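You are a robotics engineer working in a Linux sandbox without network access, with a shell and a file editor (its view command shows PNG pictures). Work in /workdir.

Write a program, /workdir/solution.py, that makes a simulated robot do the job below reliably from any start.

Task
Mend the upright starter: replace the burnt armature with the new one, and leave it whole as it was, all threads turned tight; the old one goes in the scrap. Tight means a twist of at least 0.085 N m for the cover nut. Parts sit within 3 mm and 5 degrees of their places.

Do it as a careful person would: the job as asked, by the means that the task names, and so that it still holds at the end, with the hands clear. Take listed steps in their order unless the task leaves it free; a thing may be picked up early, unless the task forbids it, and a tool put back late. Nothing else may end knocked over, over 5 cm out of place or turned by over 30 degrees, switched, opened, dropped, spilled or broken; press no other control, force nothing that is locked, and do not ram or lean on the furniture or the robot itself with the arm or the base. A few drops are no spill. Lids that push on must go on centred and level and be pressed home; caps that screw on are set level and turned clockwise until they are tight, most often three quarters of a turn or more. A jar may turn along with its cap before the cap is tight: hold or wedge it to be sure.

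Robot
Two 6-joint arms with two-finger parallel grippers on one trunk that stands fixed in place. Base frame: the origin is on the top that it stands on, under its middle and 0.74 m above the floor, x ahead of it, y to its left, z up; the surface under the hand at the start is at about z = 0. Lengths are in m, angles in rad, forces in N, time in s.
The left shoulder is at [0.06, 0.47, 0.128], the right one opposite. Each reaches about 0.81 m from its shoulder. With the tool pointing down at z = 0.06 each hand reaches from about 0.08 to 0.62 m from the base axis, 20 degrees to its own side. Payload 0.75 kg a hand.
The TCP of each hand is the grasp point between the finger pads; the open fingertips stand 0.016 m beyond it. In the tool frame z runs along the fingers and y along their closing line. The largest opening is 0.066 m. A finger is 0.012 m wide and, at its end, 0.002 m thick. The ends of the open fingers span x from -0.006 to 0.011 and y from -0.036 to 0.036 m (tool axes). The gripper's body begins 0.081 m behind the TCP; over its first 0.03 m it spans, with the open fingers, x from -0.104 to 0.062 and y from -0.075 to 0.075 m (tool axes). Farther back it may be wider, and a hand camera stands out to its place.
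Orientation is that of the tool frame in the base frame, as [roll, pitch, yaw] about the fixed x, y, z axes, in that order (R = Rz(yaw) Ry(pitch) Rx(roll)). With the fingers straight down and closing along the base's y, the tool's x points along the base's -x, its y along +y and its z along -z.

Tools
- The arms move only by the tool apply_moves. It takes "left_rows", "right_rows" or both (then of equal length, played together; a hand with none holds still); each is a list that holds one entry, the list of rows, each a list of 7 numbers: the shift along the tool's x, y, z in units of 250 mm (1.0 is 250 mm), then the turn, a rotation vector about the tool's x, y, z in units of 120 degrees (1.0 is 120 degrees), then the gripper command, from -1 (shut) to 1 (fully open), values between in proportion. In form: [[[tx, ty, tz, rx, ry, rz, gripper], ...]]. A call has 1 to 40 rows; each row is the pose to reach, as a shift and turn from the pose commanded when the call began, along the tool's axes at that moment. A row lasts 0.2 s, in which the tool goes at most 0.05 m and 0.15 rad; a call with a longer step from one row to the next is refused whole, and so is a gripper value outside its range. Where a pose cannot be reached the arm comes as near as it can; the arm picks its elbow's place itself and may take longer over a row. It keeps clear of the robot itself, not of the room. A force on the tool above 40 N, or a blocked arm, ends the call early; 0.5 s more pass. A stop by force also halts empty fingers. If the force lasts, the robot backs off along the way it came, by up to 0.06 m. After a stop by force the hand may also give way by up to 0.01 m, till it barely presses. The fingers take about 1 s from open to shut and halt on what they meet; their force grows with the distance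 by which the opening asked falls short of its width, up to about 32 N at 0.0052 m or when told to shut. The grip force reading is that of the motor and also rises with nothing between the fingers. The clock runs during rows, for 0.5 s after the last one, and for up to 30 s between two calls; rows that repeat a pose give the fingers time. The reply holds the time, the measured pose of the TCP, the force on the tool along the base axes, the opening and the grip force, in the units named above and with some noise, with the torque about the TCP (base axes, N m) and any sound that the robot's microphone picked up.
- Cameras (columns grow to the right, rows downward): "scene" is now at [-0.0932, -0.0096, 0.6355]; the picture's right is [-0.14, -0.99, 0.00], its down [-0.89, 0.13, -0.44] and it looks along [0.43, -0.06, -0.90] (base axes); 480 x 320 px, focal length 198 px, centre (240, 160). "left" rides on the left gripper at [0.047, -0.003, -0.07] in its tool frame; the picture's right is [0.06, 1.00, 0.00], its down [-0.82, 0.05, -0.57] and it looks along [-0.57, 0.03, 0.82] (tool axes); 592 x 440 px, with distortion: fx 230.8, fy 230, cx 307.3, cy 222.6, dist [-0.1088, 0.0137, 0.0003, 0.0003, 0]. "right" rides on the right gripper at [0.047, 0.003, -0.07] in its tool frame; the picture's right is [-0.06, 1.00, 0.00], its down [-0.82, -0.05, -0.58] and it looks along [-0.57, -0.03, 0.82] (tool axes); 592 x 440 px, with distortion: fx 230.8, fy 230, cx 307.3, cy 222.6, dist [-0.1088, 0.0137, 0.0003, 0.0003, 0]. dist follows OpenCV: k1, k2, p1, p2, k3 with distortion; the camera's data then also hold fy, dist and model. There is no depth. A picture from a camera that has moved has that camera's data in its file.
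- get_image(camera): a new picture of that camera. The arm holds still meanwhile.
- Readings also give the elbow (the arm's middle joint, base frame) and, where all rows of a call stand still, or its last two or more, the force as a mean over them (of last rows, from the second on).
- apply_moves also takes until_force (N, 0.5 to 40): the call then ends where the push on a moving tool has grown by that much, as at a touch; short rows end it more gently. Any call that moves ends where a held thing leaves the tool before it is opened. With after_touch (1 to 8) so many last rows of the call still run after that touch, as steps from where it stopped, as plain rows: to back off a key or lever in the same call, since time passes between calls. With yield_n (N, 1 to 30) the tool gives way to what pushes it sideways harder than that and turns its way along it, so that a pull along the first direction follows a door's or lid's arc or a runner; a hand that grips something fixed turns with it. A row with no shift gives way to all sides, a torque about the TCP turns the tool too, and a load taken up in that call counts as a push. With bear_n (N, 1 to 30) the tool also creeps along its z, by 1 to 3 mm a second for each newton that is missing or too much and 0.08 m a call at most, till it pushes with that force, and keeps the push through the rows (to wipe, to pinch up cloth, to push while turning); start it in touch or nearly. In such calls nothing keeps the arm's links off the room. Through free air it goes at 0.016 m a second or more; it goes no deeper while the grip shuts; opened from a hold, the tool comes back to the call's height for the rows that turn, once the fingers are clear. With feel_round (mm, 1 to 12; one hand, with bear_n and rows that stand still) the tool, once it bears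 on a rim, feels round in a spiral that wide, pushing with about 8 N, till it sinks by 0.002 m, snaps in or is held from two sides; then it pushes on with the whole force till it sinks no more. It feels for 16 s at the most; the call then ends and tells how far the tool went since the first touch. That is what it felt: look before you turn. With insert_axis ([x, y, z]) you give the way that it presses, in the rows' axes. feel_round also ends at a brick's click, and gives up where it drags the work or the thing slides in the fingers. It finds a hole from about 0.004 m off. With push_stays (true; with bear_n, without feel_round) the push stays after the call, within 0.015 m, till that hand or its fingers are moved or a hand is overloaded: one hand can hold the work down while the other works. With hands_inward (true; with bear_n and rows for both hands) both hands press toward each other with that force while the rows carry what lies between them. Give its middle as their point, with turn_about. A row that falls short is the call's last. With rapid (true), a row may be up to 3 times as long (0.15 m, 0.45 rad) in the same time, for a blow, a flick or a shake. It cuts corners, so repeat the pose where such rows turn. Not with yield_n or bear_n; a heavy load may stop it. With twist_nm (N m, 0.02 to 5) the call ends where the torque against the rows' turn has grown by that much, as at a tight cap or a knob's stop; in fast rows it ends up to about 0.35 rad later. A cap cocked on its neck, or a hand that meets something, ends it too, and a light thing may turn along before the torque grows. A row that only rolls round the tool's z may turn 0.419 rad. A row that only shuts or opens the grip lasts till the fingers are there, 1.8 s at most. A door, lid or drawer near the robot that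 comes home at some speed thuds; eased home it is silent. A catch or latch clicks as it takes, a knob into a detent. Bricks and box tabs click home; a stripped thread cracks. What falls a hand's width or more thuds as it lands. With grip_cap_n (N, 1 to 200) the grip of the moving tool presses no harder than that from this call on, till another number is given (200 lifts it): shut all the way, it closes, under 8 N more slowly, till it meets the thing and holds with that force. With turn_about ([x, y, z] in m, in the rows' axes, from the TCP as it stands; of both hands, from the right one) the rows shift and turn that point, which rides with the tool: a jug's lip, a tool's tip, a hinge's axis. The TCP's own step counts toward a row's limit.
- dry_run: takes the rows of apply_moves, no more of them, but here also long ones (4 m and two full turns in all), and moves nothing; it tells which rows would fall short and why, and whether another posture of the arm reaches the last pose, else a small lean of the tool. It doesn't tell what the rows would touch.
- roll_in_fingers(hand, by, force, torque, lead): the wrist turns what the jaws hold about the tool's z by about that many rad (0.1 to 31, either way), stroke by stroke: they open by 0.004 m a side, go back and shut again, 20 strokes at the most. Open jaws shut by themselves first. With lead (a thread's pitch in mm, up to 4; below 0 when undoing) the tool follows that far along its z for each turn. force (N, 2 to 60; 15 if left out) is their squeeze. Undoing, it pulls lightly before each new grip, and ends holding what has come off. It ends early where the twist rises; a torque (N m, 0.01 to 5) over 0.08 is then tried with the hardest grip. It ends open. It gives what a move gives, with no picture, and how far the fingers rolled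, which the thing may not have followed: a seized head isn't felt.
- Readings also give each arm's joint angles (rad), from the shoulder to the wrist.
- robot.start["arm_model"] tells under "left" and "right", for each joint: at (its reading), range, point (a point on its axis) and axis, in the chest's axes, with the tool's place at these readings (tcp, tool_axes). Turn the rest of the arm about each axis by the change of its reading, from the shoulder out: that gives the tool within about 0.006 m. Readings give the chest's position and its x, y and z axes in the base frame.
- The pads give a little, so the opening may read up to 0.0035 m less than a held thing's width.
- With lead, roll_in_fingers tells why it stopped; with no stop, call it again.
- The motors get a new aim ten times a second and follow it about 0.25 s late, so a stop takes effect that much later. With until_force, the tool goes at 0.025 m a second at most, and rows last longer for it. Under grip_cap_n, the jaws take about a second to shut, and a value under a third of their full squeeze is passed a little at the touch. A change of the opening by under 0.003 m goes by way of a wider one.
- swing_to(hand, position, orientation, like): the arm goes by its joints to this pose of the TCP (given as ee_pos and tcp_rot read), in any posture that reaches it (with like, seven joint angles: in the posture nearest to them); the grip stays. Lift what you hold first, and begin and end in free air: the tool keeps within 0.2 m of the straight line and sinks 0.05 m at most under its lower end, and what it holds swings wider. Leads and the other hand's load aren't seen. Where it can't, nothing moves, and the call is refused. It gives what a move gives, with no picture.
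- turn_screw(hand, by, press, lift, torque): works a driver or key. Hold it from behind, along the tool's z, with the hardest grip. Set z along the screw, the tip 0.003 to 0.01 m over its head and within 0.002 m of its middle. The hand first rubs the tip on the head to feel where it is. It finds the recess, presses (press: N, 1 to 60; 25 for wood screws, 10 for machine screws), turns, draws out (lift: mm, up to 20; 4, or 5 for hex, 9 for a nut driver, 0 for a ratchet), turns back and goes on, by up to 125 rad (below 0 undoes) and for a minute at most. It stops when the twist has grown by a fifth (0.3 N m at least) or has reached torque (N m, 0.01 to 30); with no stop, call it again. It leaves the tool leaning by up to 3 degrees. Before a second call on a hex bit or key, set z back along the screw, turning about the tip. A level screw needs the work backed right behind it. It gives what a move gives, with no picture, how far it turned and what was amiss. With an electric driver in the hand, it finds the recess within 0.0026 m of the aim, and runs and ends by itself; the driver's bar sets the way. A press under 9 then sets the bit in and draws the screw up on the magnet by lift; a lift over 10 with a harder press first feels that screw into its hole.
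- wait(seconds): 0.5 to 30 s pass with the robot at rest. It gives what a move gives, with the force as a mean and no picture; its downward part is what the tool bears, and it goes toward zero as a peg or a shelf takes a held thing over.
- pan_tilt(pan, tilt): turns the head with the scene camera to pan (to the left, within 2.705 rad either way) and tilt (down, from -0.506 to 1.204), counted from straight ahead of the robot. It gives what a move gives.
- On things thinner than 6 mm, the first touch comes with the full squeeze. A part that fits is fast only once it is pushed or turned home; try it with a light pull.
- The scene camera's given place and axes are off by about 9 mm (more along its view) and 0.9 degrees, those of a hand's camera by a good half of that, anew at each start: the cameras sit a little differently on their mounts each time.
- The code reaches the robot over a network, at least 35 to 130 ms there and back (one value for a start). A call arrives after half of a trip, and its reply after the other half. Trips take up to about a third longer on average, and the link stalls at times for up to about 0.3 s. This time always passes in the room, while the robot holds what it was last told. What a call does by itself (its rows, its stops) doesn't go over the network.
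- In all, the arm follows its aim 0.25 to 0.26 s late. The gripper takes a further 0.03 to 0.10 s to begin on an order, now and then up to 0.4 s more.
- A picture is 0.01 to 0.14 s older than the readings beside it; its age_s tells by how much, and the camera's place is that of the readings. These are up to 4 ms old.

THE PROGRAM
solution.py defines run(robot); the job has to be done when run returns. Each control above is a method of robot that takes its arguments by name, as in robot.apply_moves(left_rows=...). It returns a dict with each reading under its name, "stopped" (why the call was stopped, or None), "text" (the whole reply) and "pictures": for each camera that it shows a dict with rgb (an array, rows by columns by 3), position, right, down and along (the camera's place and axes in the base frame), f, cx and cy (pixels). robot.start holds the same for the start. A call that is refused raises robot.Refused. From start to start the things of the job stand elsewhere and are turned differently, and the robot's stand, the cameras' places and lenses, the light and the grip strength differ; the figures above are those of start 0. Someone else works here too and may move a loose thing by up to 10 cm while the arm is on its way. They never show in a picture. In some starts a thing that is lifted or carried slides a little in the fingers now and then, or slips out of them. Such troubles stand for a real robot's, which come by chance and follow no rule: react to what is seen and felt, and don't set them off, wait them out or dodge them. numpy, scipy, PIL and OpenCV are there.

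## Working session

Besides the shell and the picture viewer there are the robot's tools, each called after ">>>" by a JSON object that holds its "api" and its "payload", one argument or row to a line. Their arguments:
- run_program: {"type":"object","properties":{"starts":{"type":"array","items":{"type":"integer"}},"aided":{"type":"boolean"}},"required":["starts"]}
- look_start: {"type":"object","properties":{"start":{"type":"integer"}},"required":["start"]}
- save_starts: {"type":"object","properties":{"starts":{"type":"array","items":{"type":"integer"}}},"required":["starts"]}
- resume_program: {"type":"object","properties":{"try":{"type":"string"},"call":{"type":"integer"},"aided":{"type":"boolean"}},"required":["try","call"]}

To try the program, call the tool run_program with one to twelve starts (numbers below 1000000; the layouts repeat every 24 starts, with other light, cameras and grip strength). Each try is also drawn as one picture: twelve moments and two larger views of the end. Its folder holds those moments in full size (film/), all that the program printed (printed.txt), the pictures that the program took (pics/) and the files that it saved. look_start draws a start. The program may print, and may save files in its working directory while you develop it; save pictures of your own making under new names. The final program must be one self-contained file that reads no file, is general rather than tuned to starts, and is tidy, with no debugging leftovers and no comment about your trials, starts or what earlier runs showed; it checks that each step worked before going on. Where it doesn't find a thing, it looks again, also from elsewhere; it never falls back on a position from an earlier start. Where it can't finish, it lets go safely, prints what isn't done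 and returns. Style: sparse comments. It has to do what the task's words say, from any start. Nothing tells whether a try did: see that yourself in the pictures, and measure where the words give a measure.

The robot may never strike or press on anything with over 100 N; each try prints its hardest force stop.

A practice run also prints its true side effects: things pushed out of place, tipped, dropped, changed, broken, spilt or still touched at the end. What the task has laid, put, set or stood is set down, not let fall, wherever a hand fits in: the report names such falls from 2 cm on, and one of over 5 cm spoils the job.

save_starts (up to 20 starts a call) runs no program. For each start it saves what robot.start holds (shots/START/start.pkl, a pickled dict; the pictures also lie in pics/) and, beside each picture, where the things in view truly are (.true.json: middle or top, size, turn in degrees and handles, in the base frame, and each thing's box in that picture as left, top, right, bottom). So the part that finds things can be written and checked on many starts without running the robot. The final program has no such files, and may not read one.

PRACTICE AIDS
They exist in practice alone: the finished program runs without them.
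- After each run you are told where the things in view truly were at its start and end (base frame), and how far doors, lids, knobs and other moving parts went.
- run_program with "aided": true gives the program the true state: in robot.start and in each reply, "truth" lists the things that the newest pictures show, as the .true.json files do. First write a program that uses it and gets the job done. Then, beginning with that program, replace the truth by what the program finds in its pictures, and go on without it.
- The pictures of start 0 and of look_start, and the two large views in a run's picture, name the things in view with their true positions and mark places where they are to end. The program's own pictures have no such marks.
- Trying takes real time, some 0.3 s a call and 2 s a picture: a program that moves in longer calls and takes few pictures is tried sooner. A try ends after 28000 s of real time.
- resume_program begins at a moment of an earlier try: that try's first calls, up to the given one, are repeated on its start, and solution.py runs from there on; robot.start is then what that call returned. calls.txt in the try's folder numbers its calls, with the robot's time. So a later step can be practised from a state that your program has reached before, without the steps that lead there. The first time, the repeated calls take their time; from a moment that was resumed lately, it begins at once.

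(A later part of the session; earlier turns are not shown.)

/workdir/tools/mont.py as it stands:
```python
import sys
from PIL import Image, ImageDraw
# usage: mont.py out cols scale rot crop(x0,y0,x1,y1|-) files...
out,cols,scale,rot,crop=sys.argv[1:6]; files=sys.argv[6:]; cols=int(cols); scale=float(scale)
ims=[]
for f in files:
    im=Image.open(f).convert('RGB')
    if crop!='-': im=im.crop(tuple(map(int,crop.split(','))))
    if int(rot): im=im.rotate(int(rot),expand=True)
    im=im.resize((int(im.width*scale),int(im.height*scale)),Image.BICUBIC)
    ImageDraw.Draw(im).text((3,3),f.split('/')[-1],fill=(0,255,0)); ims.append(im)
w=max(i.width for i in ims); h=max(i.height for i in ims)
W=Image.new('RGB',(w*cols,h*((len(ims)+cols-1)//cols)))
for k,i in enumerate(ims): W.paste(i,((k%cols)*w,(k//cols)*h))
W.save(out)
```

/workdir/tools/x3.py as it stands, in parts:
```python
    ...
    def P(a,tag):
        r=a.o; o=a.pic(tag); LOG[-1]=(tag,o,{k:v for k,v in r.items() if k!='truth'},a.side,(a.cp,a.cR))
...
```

```bash
cd /workdir; python tools/mont.py tmp/a.png 3 1.6 180 130,0,470,400 runs/004_start0/pics/079_left.png runs/004_start0/pics/089_left.png runs/004_start0/pics/103_left.png runs/004_start0/pics/110_left.png runs/004_start0/pics/122_left.png runs/004_start0/pics/131_left.png; cat runs/004_start0/printed.txt | tail -40
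```

```text
top left t 58.9 p [0.209  0.1207 0.229 ] dp [ 1.  -2.3 -1. ] dR [ 0.14 -0.25  0.29] F [ 1.6 -7.3  4. ] T [0.08 0.06 0.11] op 0.0661 ff 0.1 q [ 1.169  0.068  0.     1.485 -0.003  1.588  1.541]
top left t 60.1 p [0.209  0.1216 0.1869] dp [ 1.  -1.4  1.9] dR [-0.25 -0.4   0.29] F [ 0.9 -4.1  2.7] T [0.03 0.02 0.05] op 0.0661 ff 0.1 q [ 1.169  0.068  0.     1.625 -0.003  1.442  1.539]
top left t 64.4 p [0.2078 0.1232 0.2255] dp [-0.2  0.2 -4.5] dR [0.72 0.06 0.32] F [-0.5 -0.2 -2.4] T [-0.04  0.05  0.07] op 0.0661 ff 0.0 q [ 1.169  0.068  0.     1.497 -0.003  1.59  -0.03 ]
top left t 65.5 p [0.209  0.1219 0.188 ] dp [ 1.  -1.1  3. ] dR [-0.19 -0.3   0.21] F [ 1.3 -2.7  2.4] T [0.06 0.1  0.07] op 0.0661 ff 0.1 q [ 1.169  0.068  0.     1.621 -0.003  1.447 -0.033]
top left t 68.7 p [0.208  0.1239 0.226 ] dp [ 0.   0.9 -4. ] dR [ 0.97  0.13 -0.39] F [-3.   5.1 -4.3] T [-0.14  0.03 -0.09] op 0.0661 ff 0.0 q [ 1.169  0.066  0.     1.496 -0.003  1.595  0.742]
top left t 69.9 p [0.2089 0.1218 0.1894] dp [ 0.9 -1.2  4.4] dR [-0.09 -0.28 -0.27] F [ 1.2 -1.8  3.9] T [ 0.04  0.11 -0.07] op 0.0661 ff 0.1 q [ 1.169  0.068  0.     1.618 -0.003  1.452  0.744]
top left t 74.2 p [0.2088 0.1218 0.227 ] dp [ 0.8 -1.2 -3. ] dR [ 0.36 -0.19 -0.59] F [ 2.6 -5.   1.2] T [ 0.06  0.12 -0.11] op 0.0661 ff 0.2 q [ 1.169  0.066  0.     1.494 -0.005  1.585  2.309]
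top left t 75.4 p [0.2093 0.1222 0.188 ] dp [ 1.3 -0.8  3. ] dR [-0.18 -0.4  -0.42] F [ 0.5 -3.9  3.3] T [ 0.06 -0.04 -0.1 ] op 0.0661 ff 0.2 q [ 1.169  0.066  0.     1.623 -0.005  1.447  2.313]
top left t 78.5 p [0.2083 0.1233 0.226 ] dp [ 0.3  0.3 -4. ] dR [ 0.76 -0.07 -2.91] F [ 0.1  0.6 -1.7] T [ 0.06  0.12 -0.12] op 0.0661 ff 0.0 q [ 1.169  0.066  0.     1.497 -0.005  1.588  3.056]
top left t 79.7 p [0.2094 0.1221 0.1877] dp [ 1.4 -0.9  2.7] dR [-0.29 -0.38 -2.79] F [ 0.7 -3.4  3. ] T [ 0.08 -0.01 -0.1 ] op 0.0661 ff 0.1 q [ 1.168  0.066  0.     1.625 -0.005  1.442  3.058]
side left t 85.2 p [0.1542 0.1033 0.1545] dp [2.2148 1.8021 4.5   ] dR [-0.34 -0.12 -2.4 ] F [ 2.1 -0.7  3.4] T [ 0.07  0.11 -0.08] op 0.0661 ff 0.0 q [ 1.473  0.12   0.     1.696 -0.298  1.395  1.861]
side left t 86.2 p [0.1545 0.1034 0.1144] dp [2.5148 1.9021 4.4   ] dR [-0.32 -0.18 -2.28] F [ 0.8 -0.9  3. ] T [ 0.05  0.13 -0.08] op 0.0661 ff 0.1 q [ 1.471  0.161  0.     1.782 -0.307  1.274  1.899]
side left t 90.8 p [0.1544 0.1487 0.1537] dp [1.2127 1.2958 3.7   ] dR [-0.3  -0.18 -2.57] F [-0.4 -1.6  2.7] T [ 0.11  0.06 -0.09] op 0.0661 ff 0.1 q [ 1.433 -0.162  0.     2.035 -0.278  1.105  1.073]
side left t 91.7 p [0.1549 0.1474 0.1153] dp [ 1.7127 -0.0042  5.3   ] dR [-0.23 -0.27 -2.65] F [-0.9 -1.   3.5] T [ 0.05  0.08 -0.08] op 0.0661 ff 0.1 q [ 1.431 -0.11   0.     2.117 -0.302  0.976  1.115]
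side left t 96.2 p [0.1894 0.1785 0.154 ] dp [ 2.9021 -0.5148  4.    ] dR [-0.38 -0.46 -2.61] F [-0.9 -1.4  3.3] T [ 0.11 -0.01  0.03] op 0.0661 ff 0.1 q [ 1.133 -0.29   0.     2.159  0.038  0.965 -0.134]
side left t 97.2 p [0.1905 0.1782 0.1149] dp [ 4.0021 -0.8148  4.9   ] dR [-0.53 -0.4  -2.42] F [ 0.1 -2.4  3.7] T [ 0.08 -0.01  0.06] op 0.0661 ff 0.0 q [ 1.131 -0.236  0.     2.248  0.044  0.82  -0.143]
arm left t 102.5 p [0.3111 0.0531 0.1132] dp [ 1.1 -4.9 -6.8] dR [ 0.84  0.78 -2.34] F [  6.3 -11.2  -0.5] T [ 0.02  0.08 -0.05] op 0.0661 ff 0.0 q [ 1.098  0.422  0.     1.375 -0.176  1.267  1.101]
arm left t 103.7 p [0.3286 0.0502 0.0749] dp [-1.4 -7.8  4.9] dR [-0.71 -0.16 -2.07] F [ 0.  -1.8  3.9] T [0.01 0.13 0.11] op 0.0661 ff 0.1 q [ 1.068  0.476  0.     1.422 -0.183  1.134  1.101]
```

View /workdir/tmp/a.png

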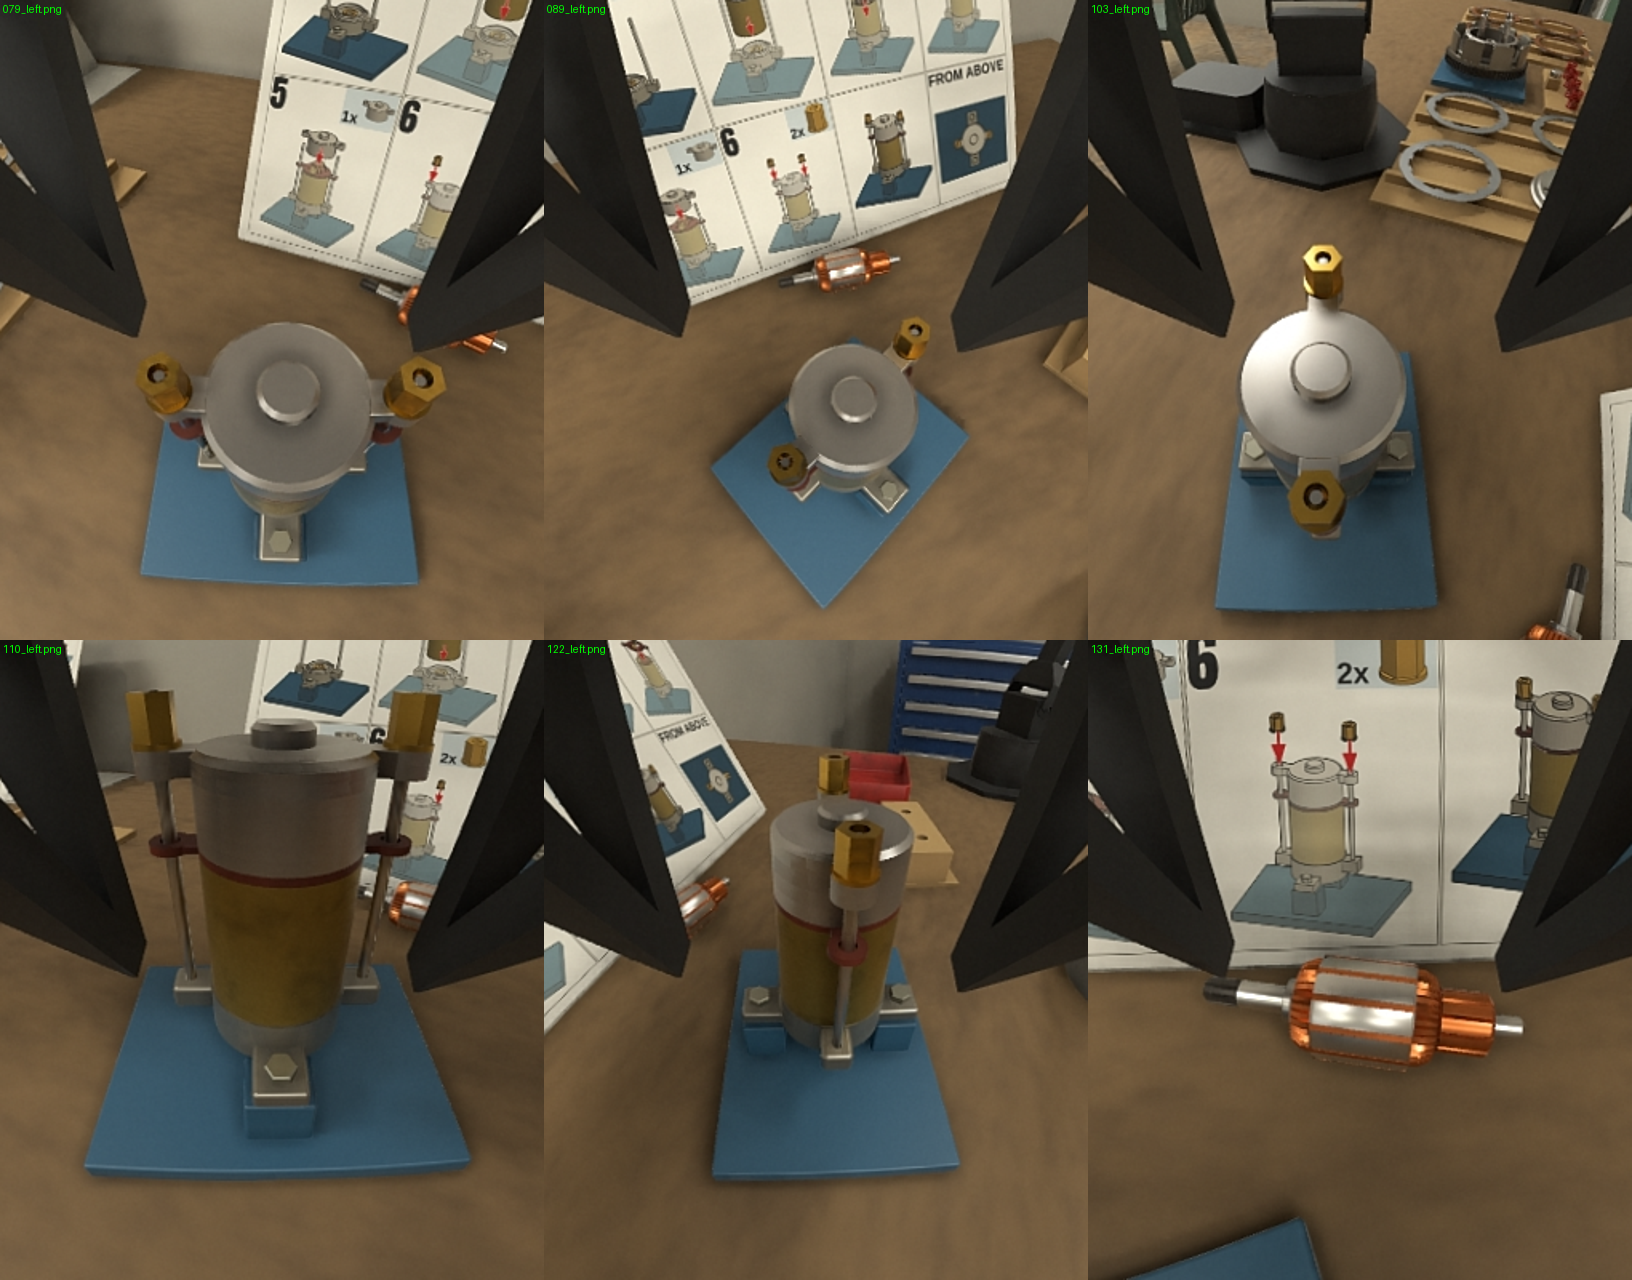

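```bash
cd /workdir; cat > tools/k3.py <<'E'
from k2 import *
import matplotlib; matplotlib.use('Agg'); import matplotlib.pyplot as plt
fig,ax=plt.subplots(3,6,figsize=(20,10))
for k,(name,side,h,Rm0,tm0,D) in enumerate(sets):
    q=np.array([d[0] for d in D]); g=np.array([d[3] for d in D]); e=np.array([d[4] for d in D])*1e3; tau=np.array([d[5] for d in D]); dq=np.diff(q,axis=0,prepend=q[:1])
    for j in range(6):
        ax[0,j].plot(e[:,j],tau[:,j],'.',color=f'C{k}')
        for m,s in ((dq[:,j]>0,'^'),(dq[:,j]<0,'v')):
            ax[1,j].plot(g[m,j] if 0<j<5 else abs(dq[m,j]),e[m,j],s,color=f'C{k}'); ax[2,j].plot(g[m,j] if 0<j<5 else abs(dq[m,j]),tau[m,j],s,color=f'C{k}')
plt.tight_layout(); plt.savefig('/workdir/tmp/a.png',dpi=80)
E
cd tools; python k3.py | tail -3
```

```text
right [-26.89 -28.51  90.16] [ 47.39   2.89 -69.49]
left [-28.09 -26.47  83.66] [ 47.2   -2.8  -70.72]
right [-26.85 -28.54  90.22] [ 47.22   2.88 -69.56]Traceback (most recent call last):
  File "/workdir/tools/k3.py", line 2, in <module>
    import matplotlib; matplotlib.use('Agg'); import matplotlib.pyplot as plt
    ^^^^^^^^^^^^^^^^^
ModuleNotFoundError: No module named 'matplotlib'
```

View /workdir/tmp/a.png

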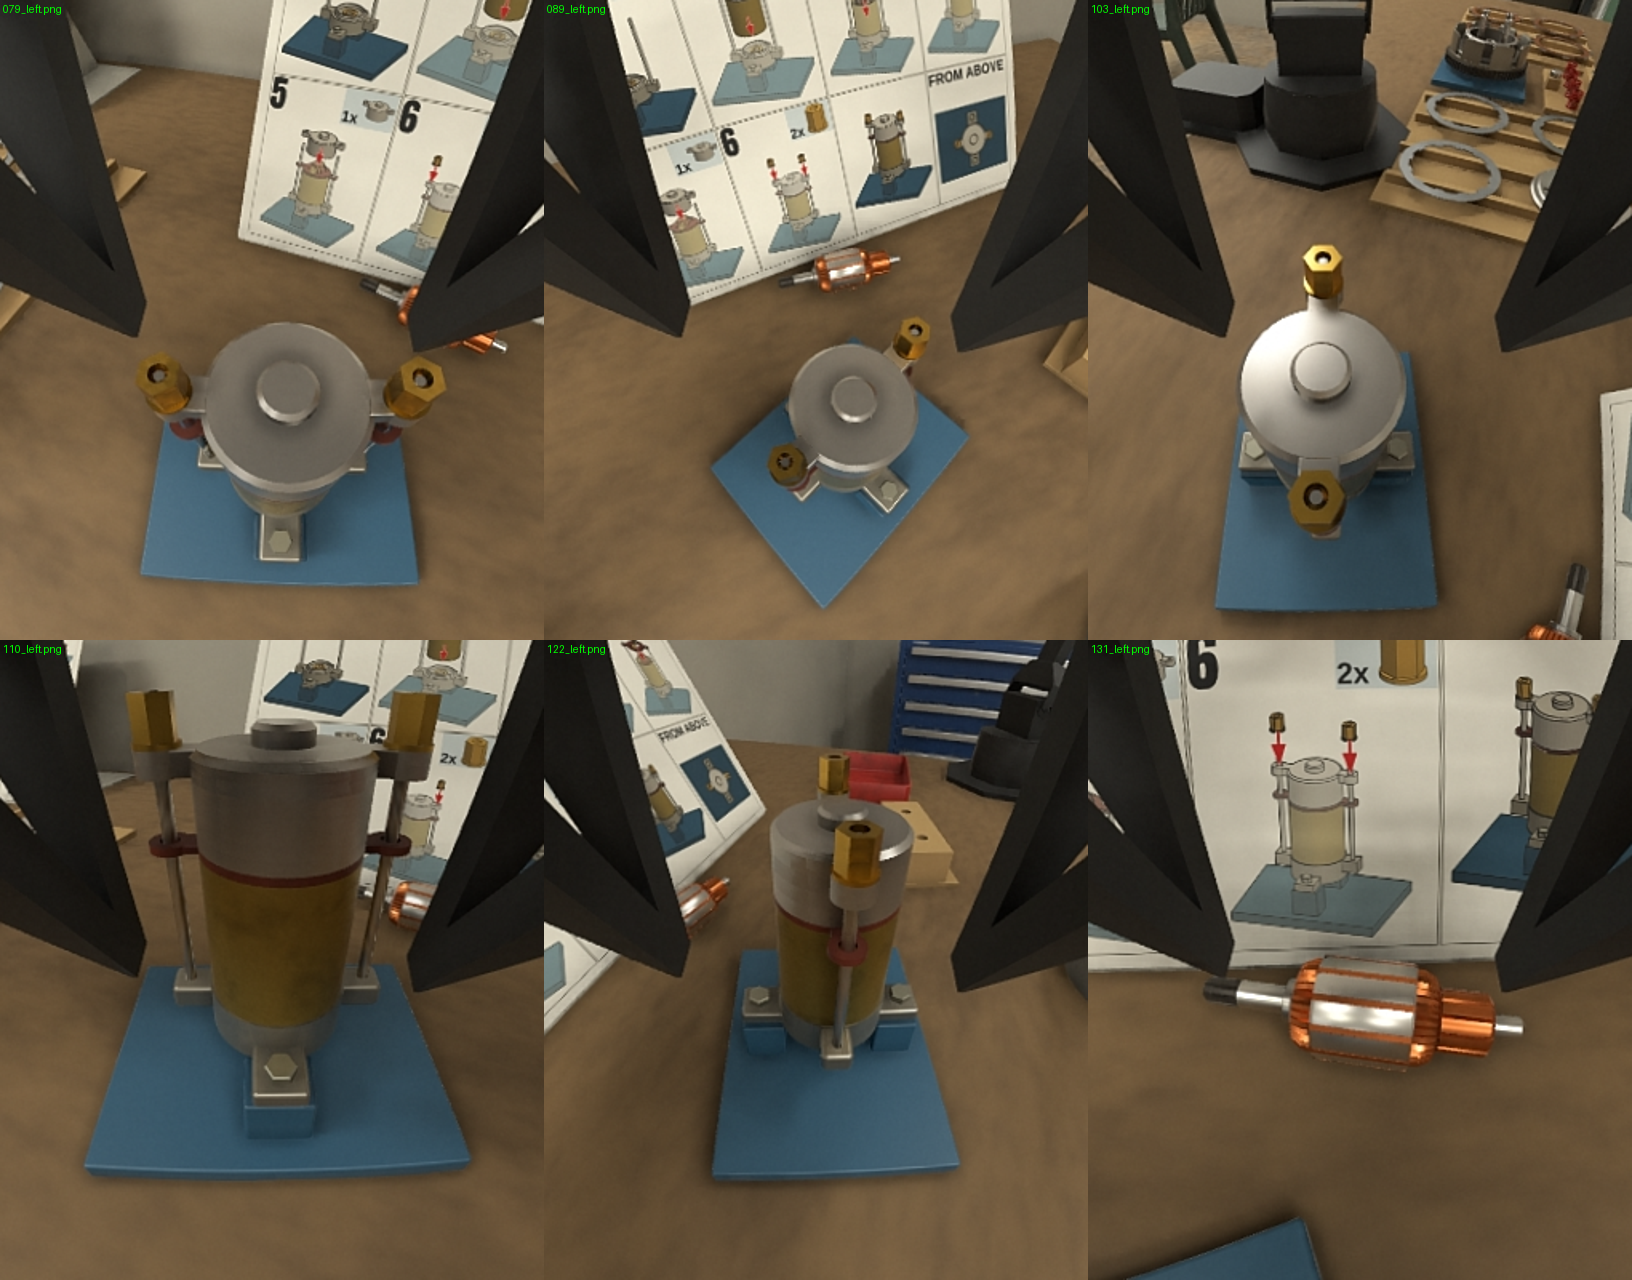

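```bash
cd /workdir; cat > tools/plot.py <<'E'
import numpy as np, cv2
COL=[(200,60,0),(0,120,255),(0,160,0),(0,0,220),(160,0,160),(120,120,0),(0,0,0),(130,130,130)]
def panel(series,w=260,h=220,title=''):
    im=np.full((h,w,3),255,np.uint8); series=[s for s in series if len(s[0])]
    if not series: return im
    X=np.concatenate([s[0] for s in series]); Y=np.concatenate([s[1] for s in series])
    x0,x1,y0,y1=X.min(),X.max()+1e-9,Y.min(),Y.max()+1e-9
    u=lambda x:int(35+(x-x0)/(x1-x0)*(w-45)); v=lambda y:int(h-20-(y-y0)/(y1-y0)*(h-38))
    for lo,hi,ax in((x0,x1,0),(y0,y1,1)):
        st=10**np.floor(np.log10((hi-lo)/3)); st*=[1,2,5,10][np.searchsorted([1.5,3.5,7.5],(hi-lo)/3/st)]
        for t in np.arange(np.ceil(lo/st)*st,hi,st):
            if ax==0: cv2.line(im,(u(t),15),(u(t),h-18),(220,)*3); cv2.putText(im,'%g'%round(t,6),(u(t)-8,h-5),0,.35,(0,0,0))
            else: cv2.line(im,(33,v(t)),(w-5,v(t)),(220,)*3); cv2.putText(im,'%g'%round(t,6),(1,v(t)+3),0,.35,(0,0,0))
    for s in series:
        x,y,k=s[:3]; m=s[3] if len(s)>3 else '.'; P=[(u(a),v(b)) for a,b in zip(x,y)]
        if m=='-': cv2.polylines(im,[np.array(P)],False,COL[k%8],1,cv2.LINE_AA)
        for p in P: cv2.circle(im,p,2 if m!='o' else 3,COL[k%8],1 if m=='o' else -1)
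    cv2.putText(im,title,(40,11),0,.4,(0,0,0)); return im
def grid(P,cols,fn='/workdir/tmp/p.png'):
    while len(P)%cols: P.append(np.full_like(P[0],255))
    cv2.imwrite(fn,np.vstack([np.hstack(P[i:i+cols]) for i in range(0,len(P),cols)]))
E
cat > tools/k3.py <<'E'
from k2 import *
from plot import *
S=[[[] for j in range(6)] for i in range(3)]
for k,(name,side,h,Rm0,tm0,D) in enumerate(sets):
    q=np.array([d[0] for d in D]); g=np.array([d[3] for d in D]); e=np.array([d[4] for d in D])*1e3; tau=np.array([d[5] for d in D]); dq=np.diff(q,axis=0,prepend=q[:1])
    for j in range(6):
        S[0][j].append((e[:,j],tau[:,j],k))
        for m,s in ((dq[:,j]>0,'.'),(dq[:,j]<0,'o')):
            x=g[m,j] if 0<j<5 else abs(dq[m,j]); S[1][j].append((x,e[m,j],k,s)); S[2][j].append((x,tau[m,j],k,s))
grid([panel(S[i][j],title=['tau vs e','e vs g','tau vs g'][i]+' J%d'%(j+1)) for i in range(3) for j in range(6)],6)
E
cd tools; python k3.py | tail -1
```

```text
right [-26.85 -28.54  90.22] [ 47.22   2.88 -69.56]
```

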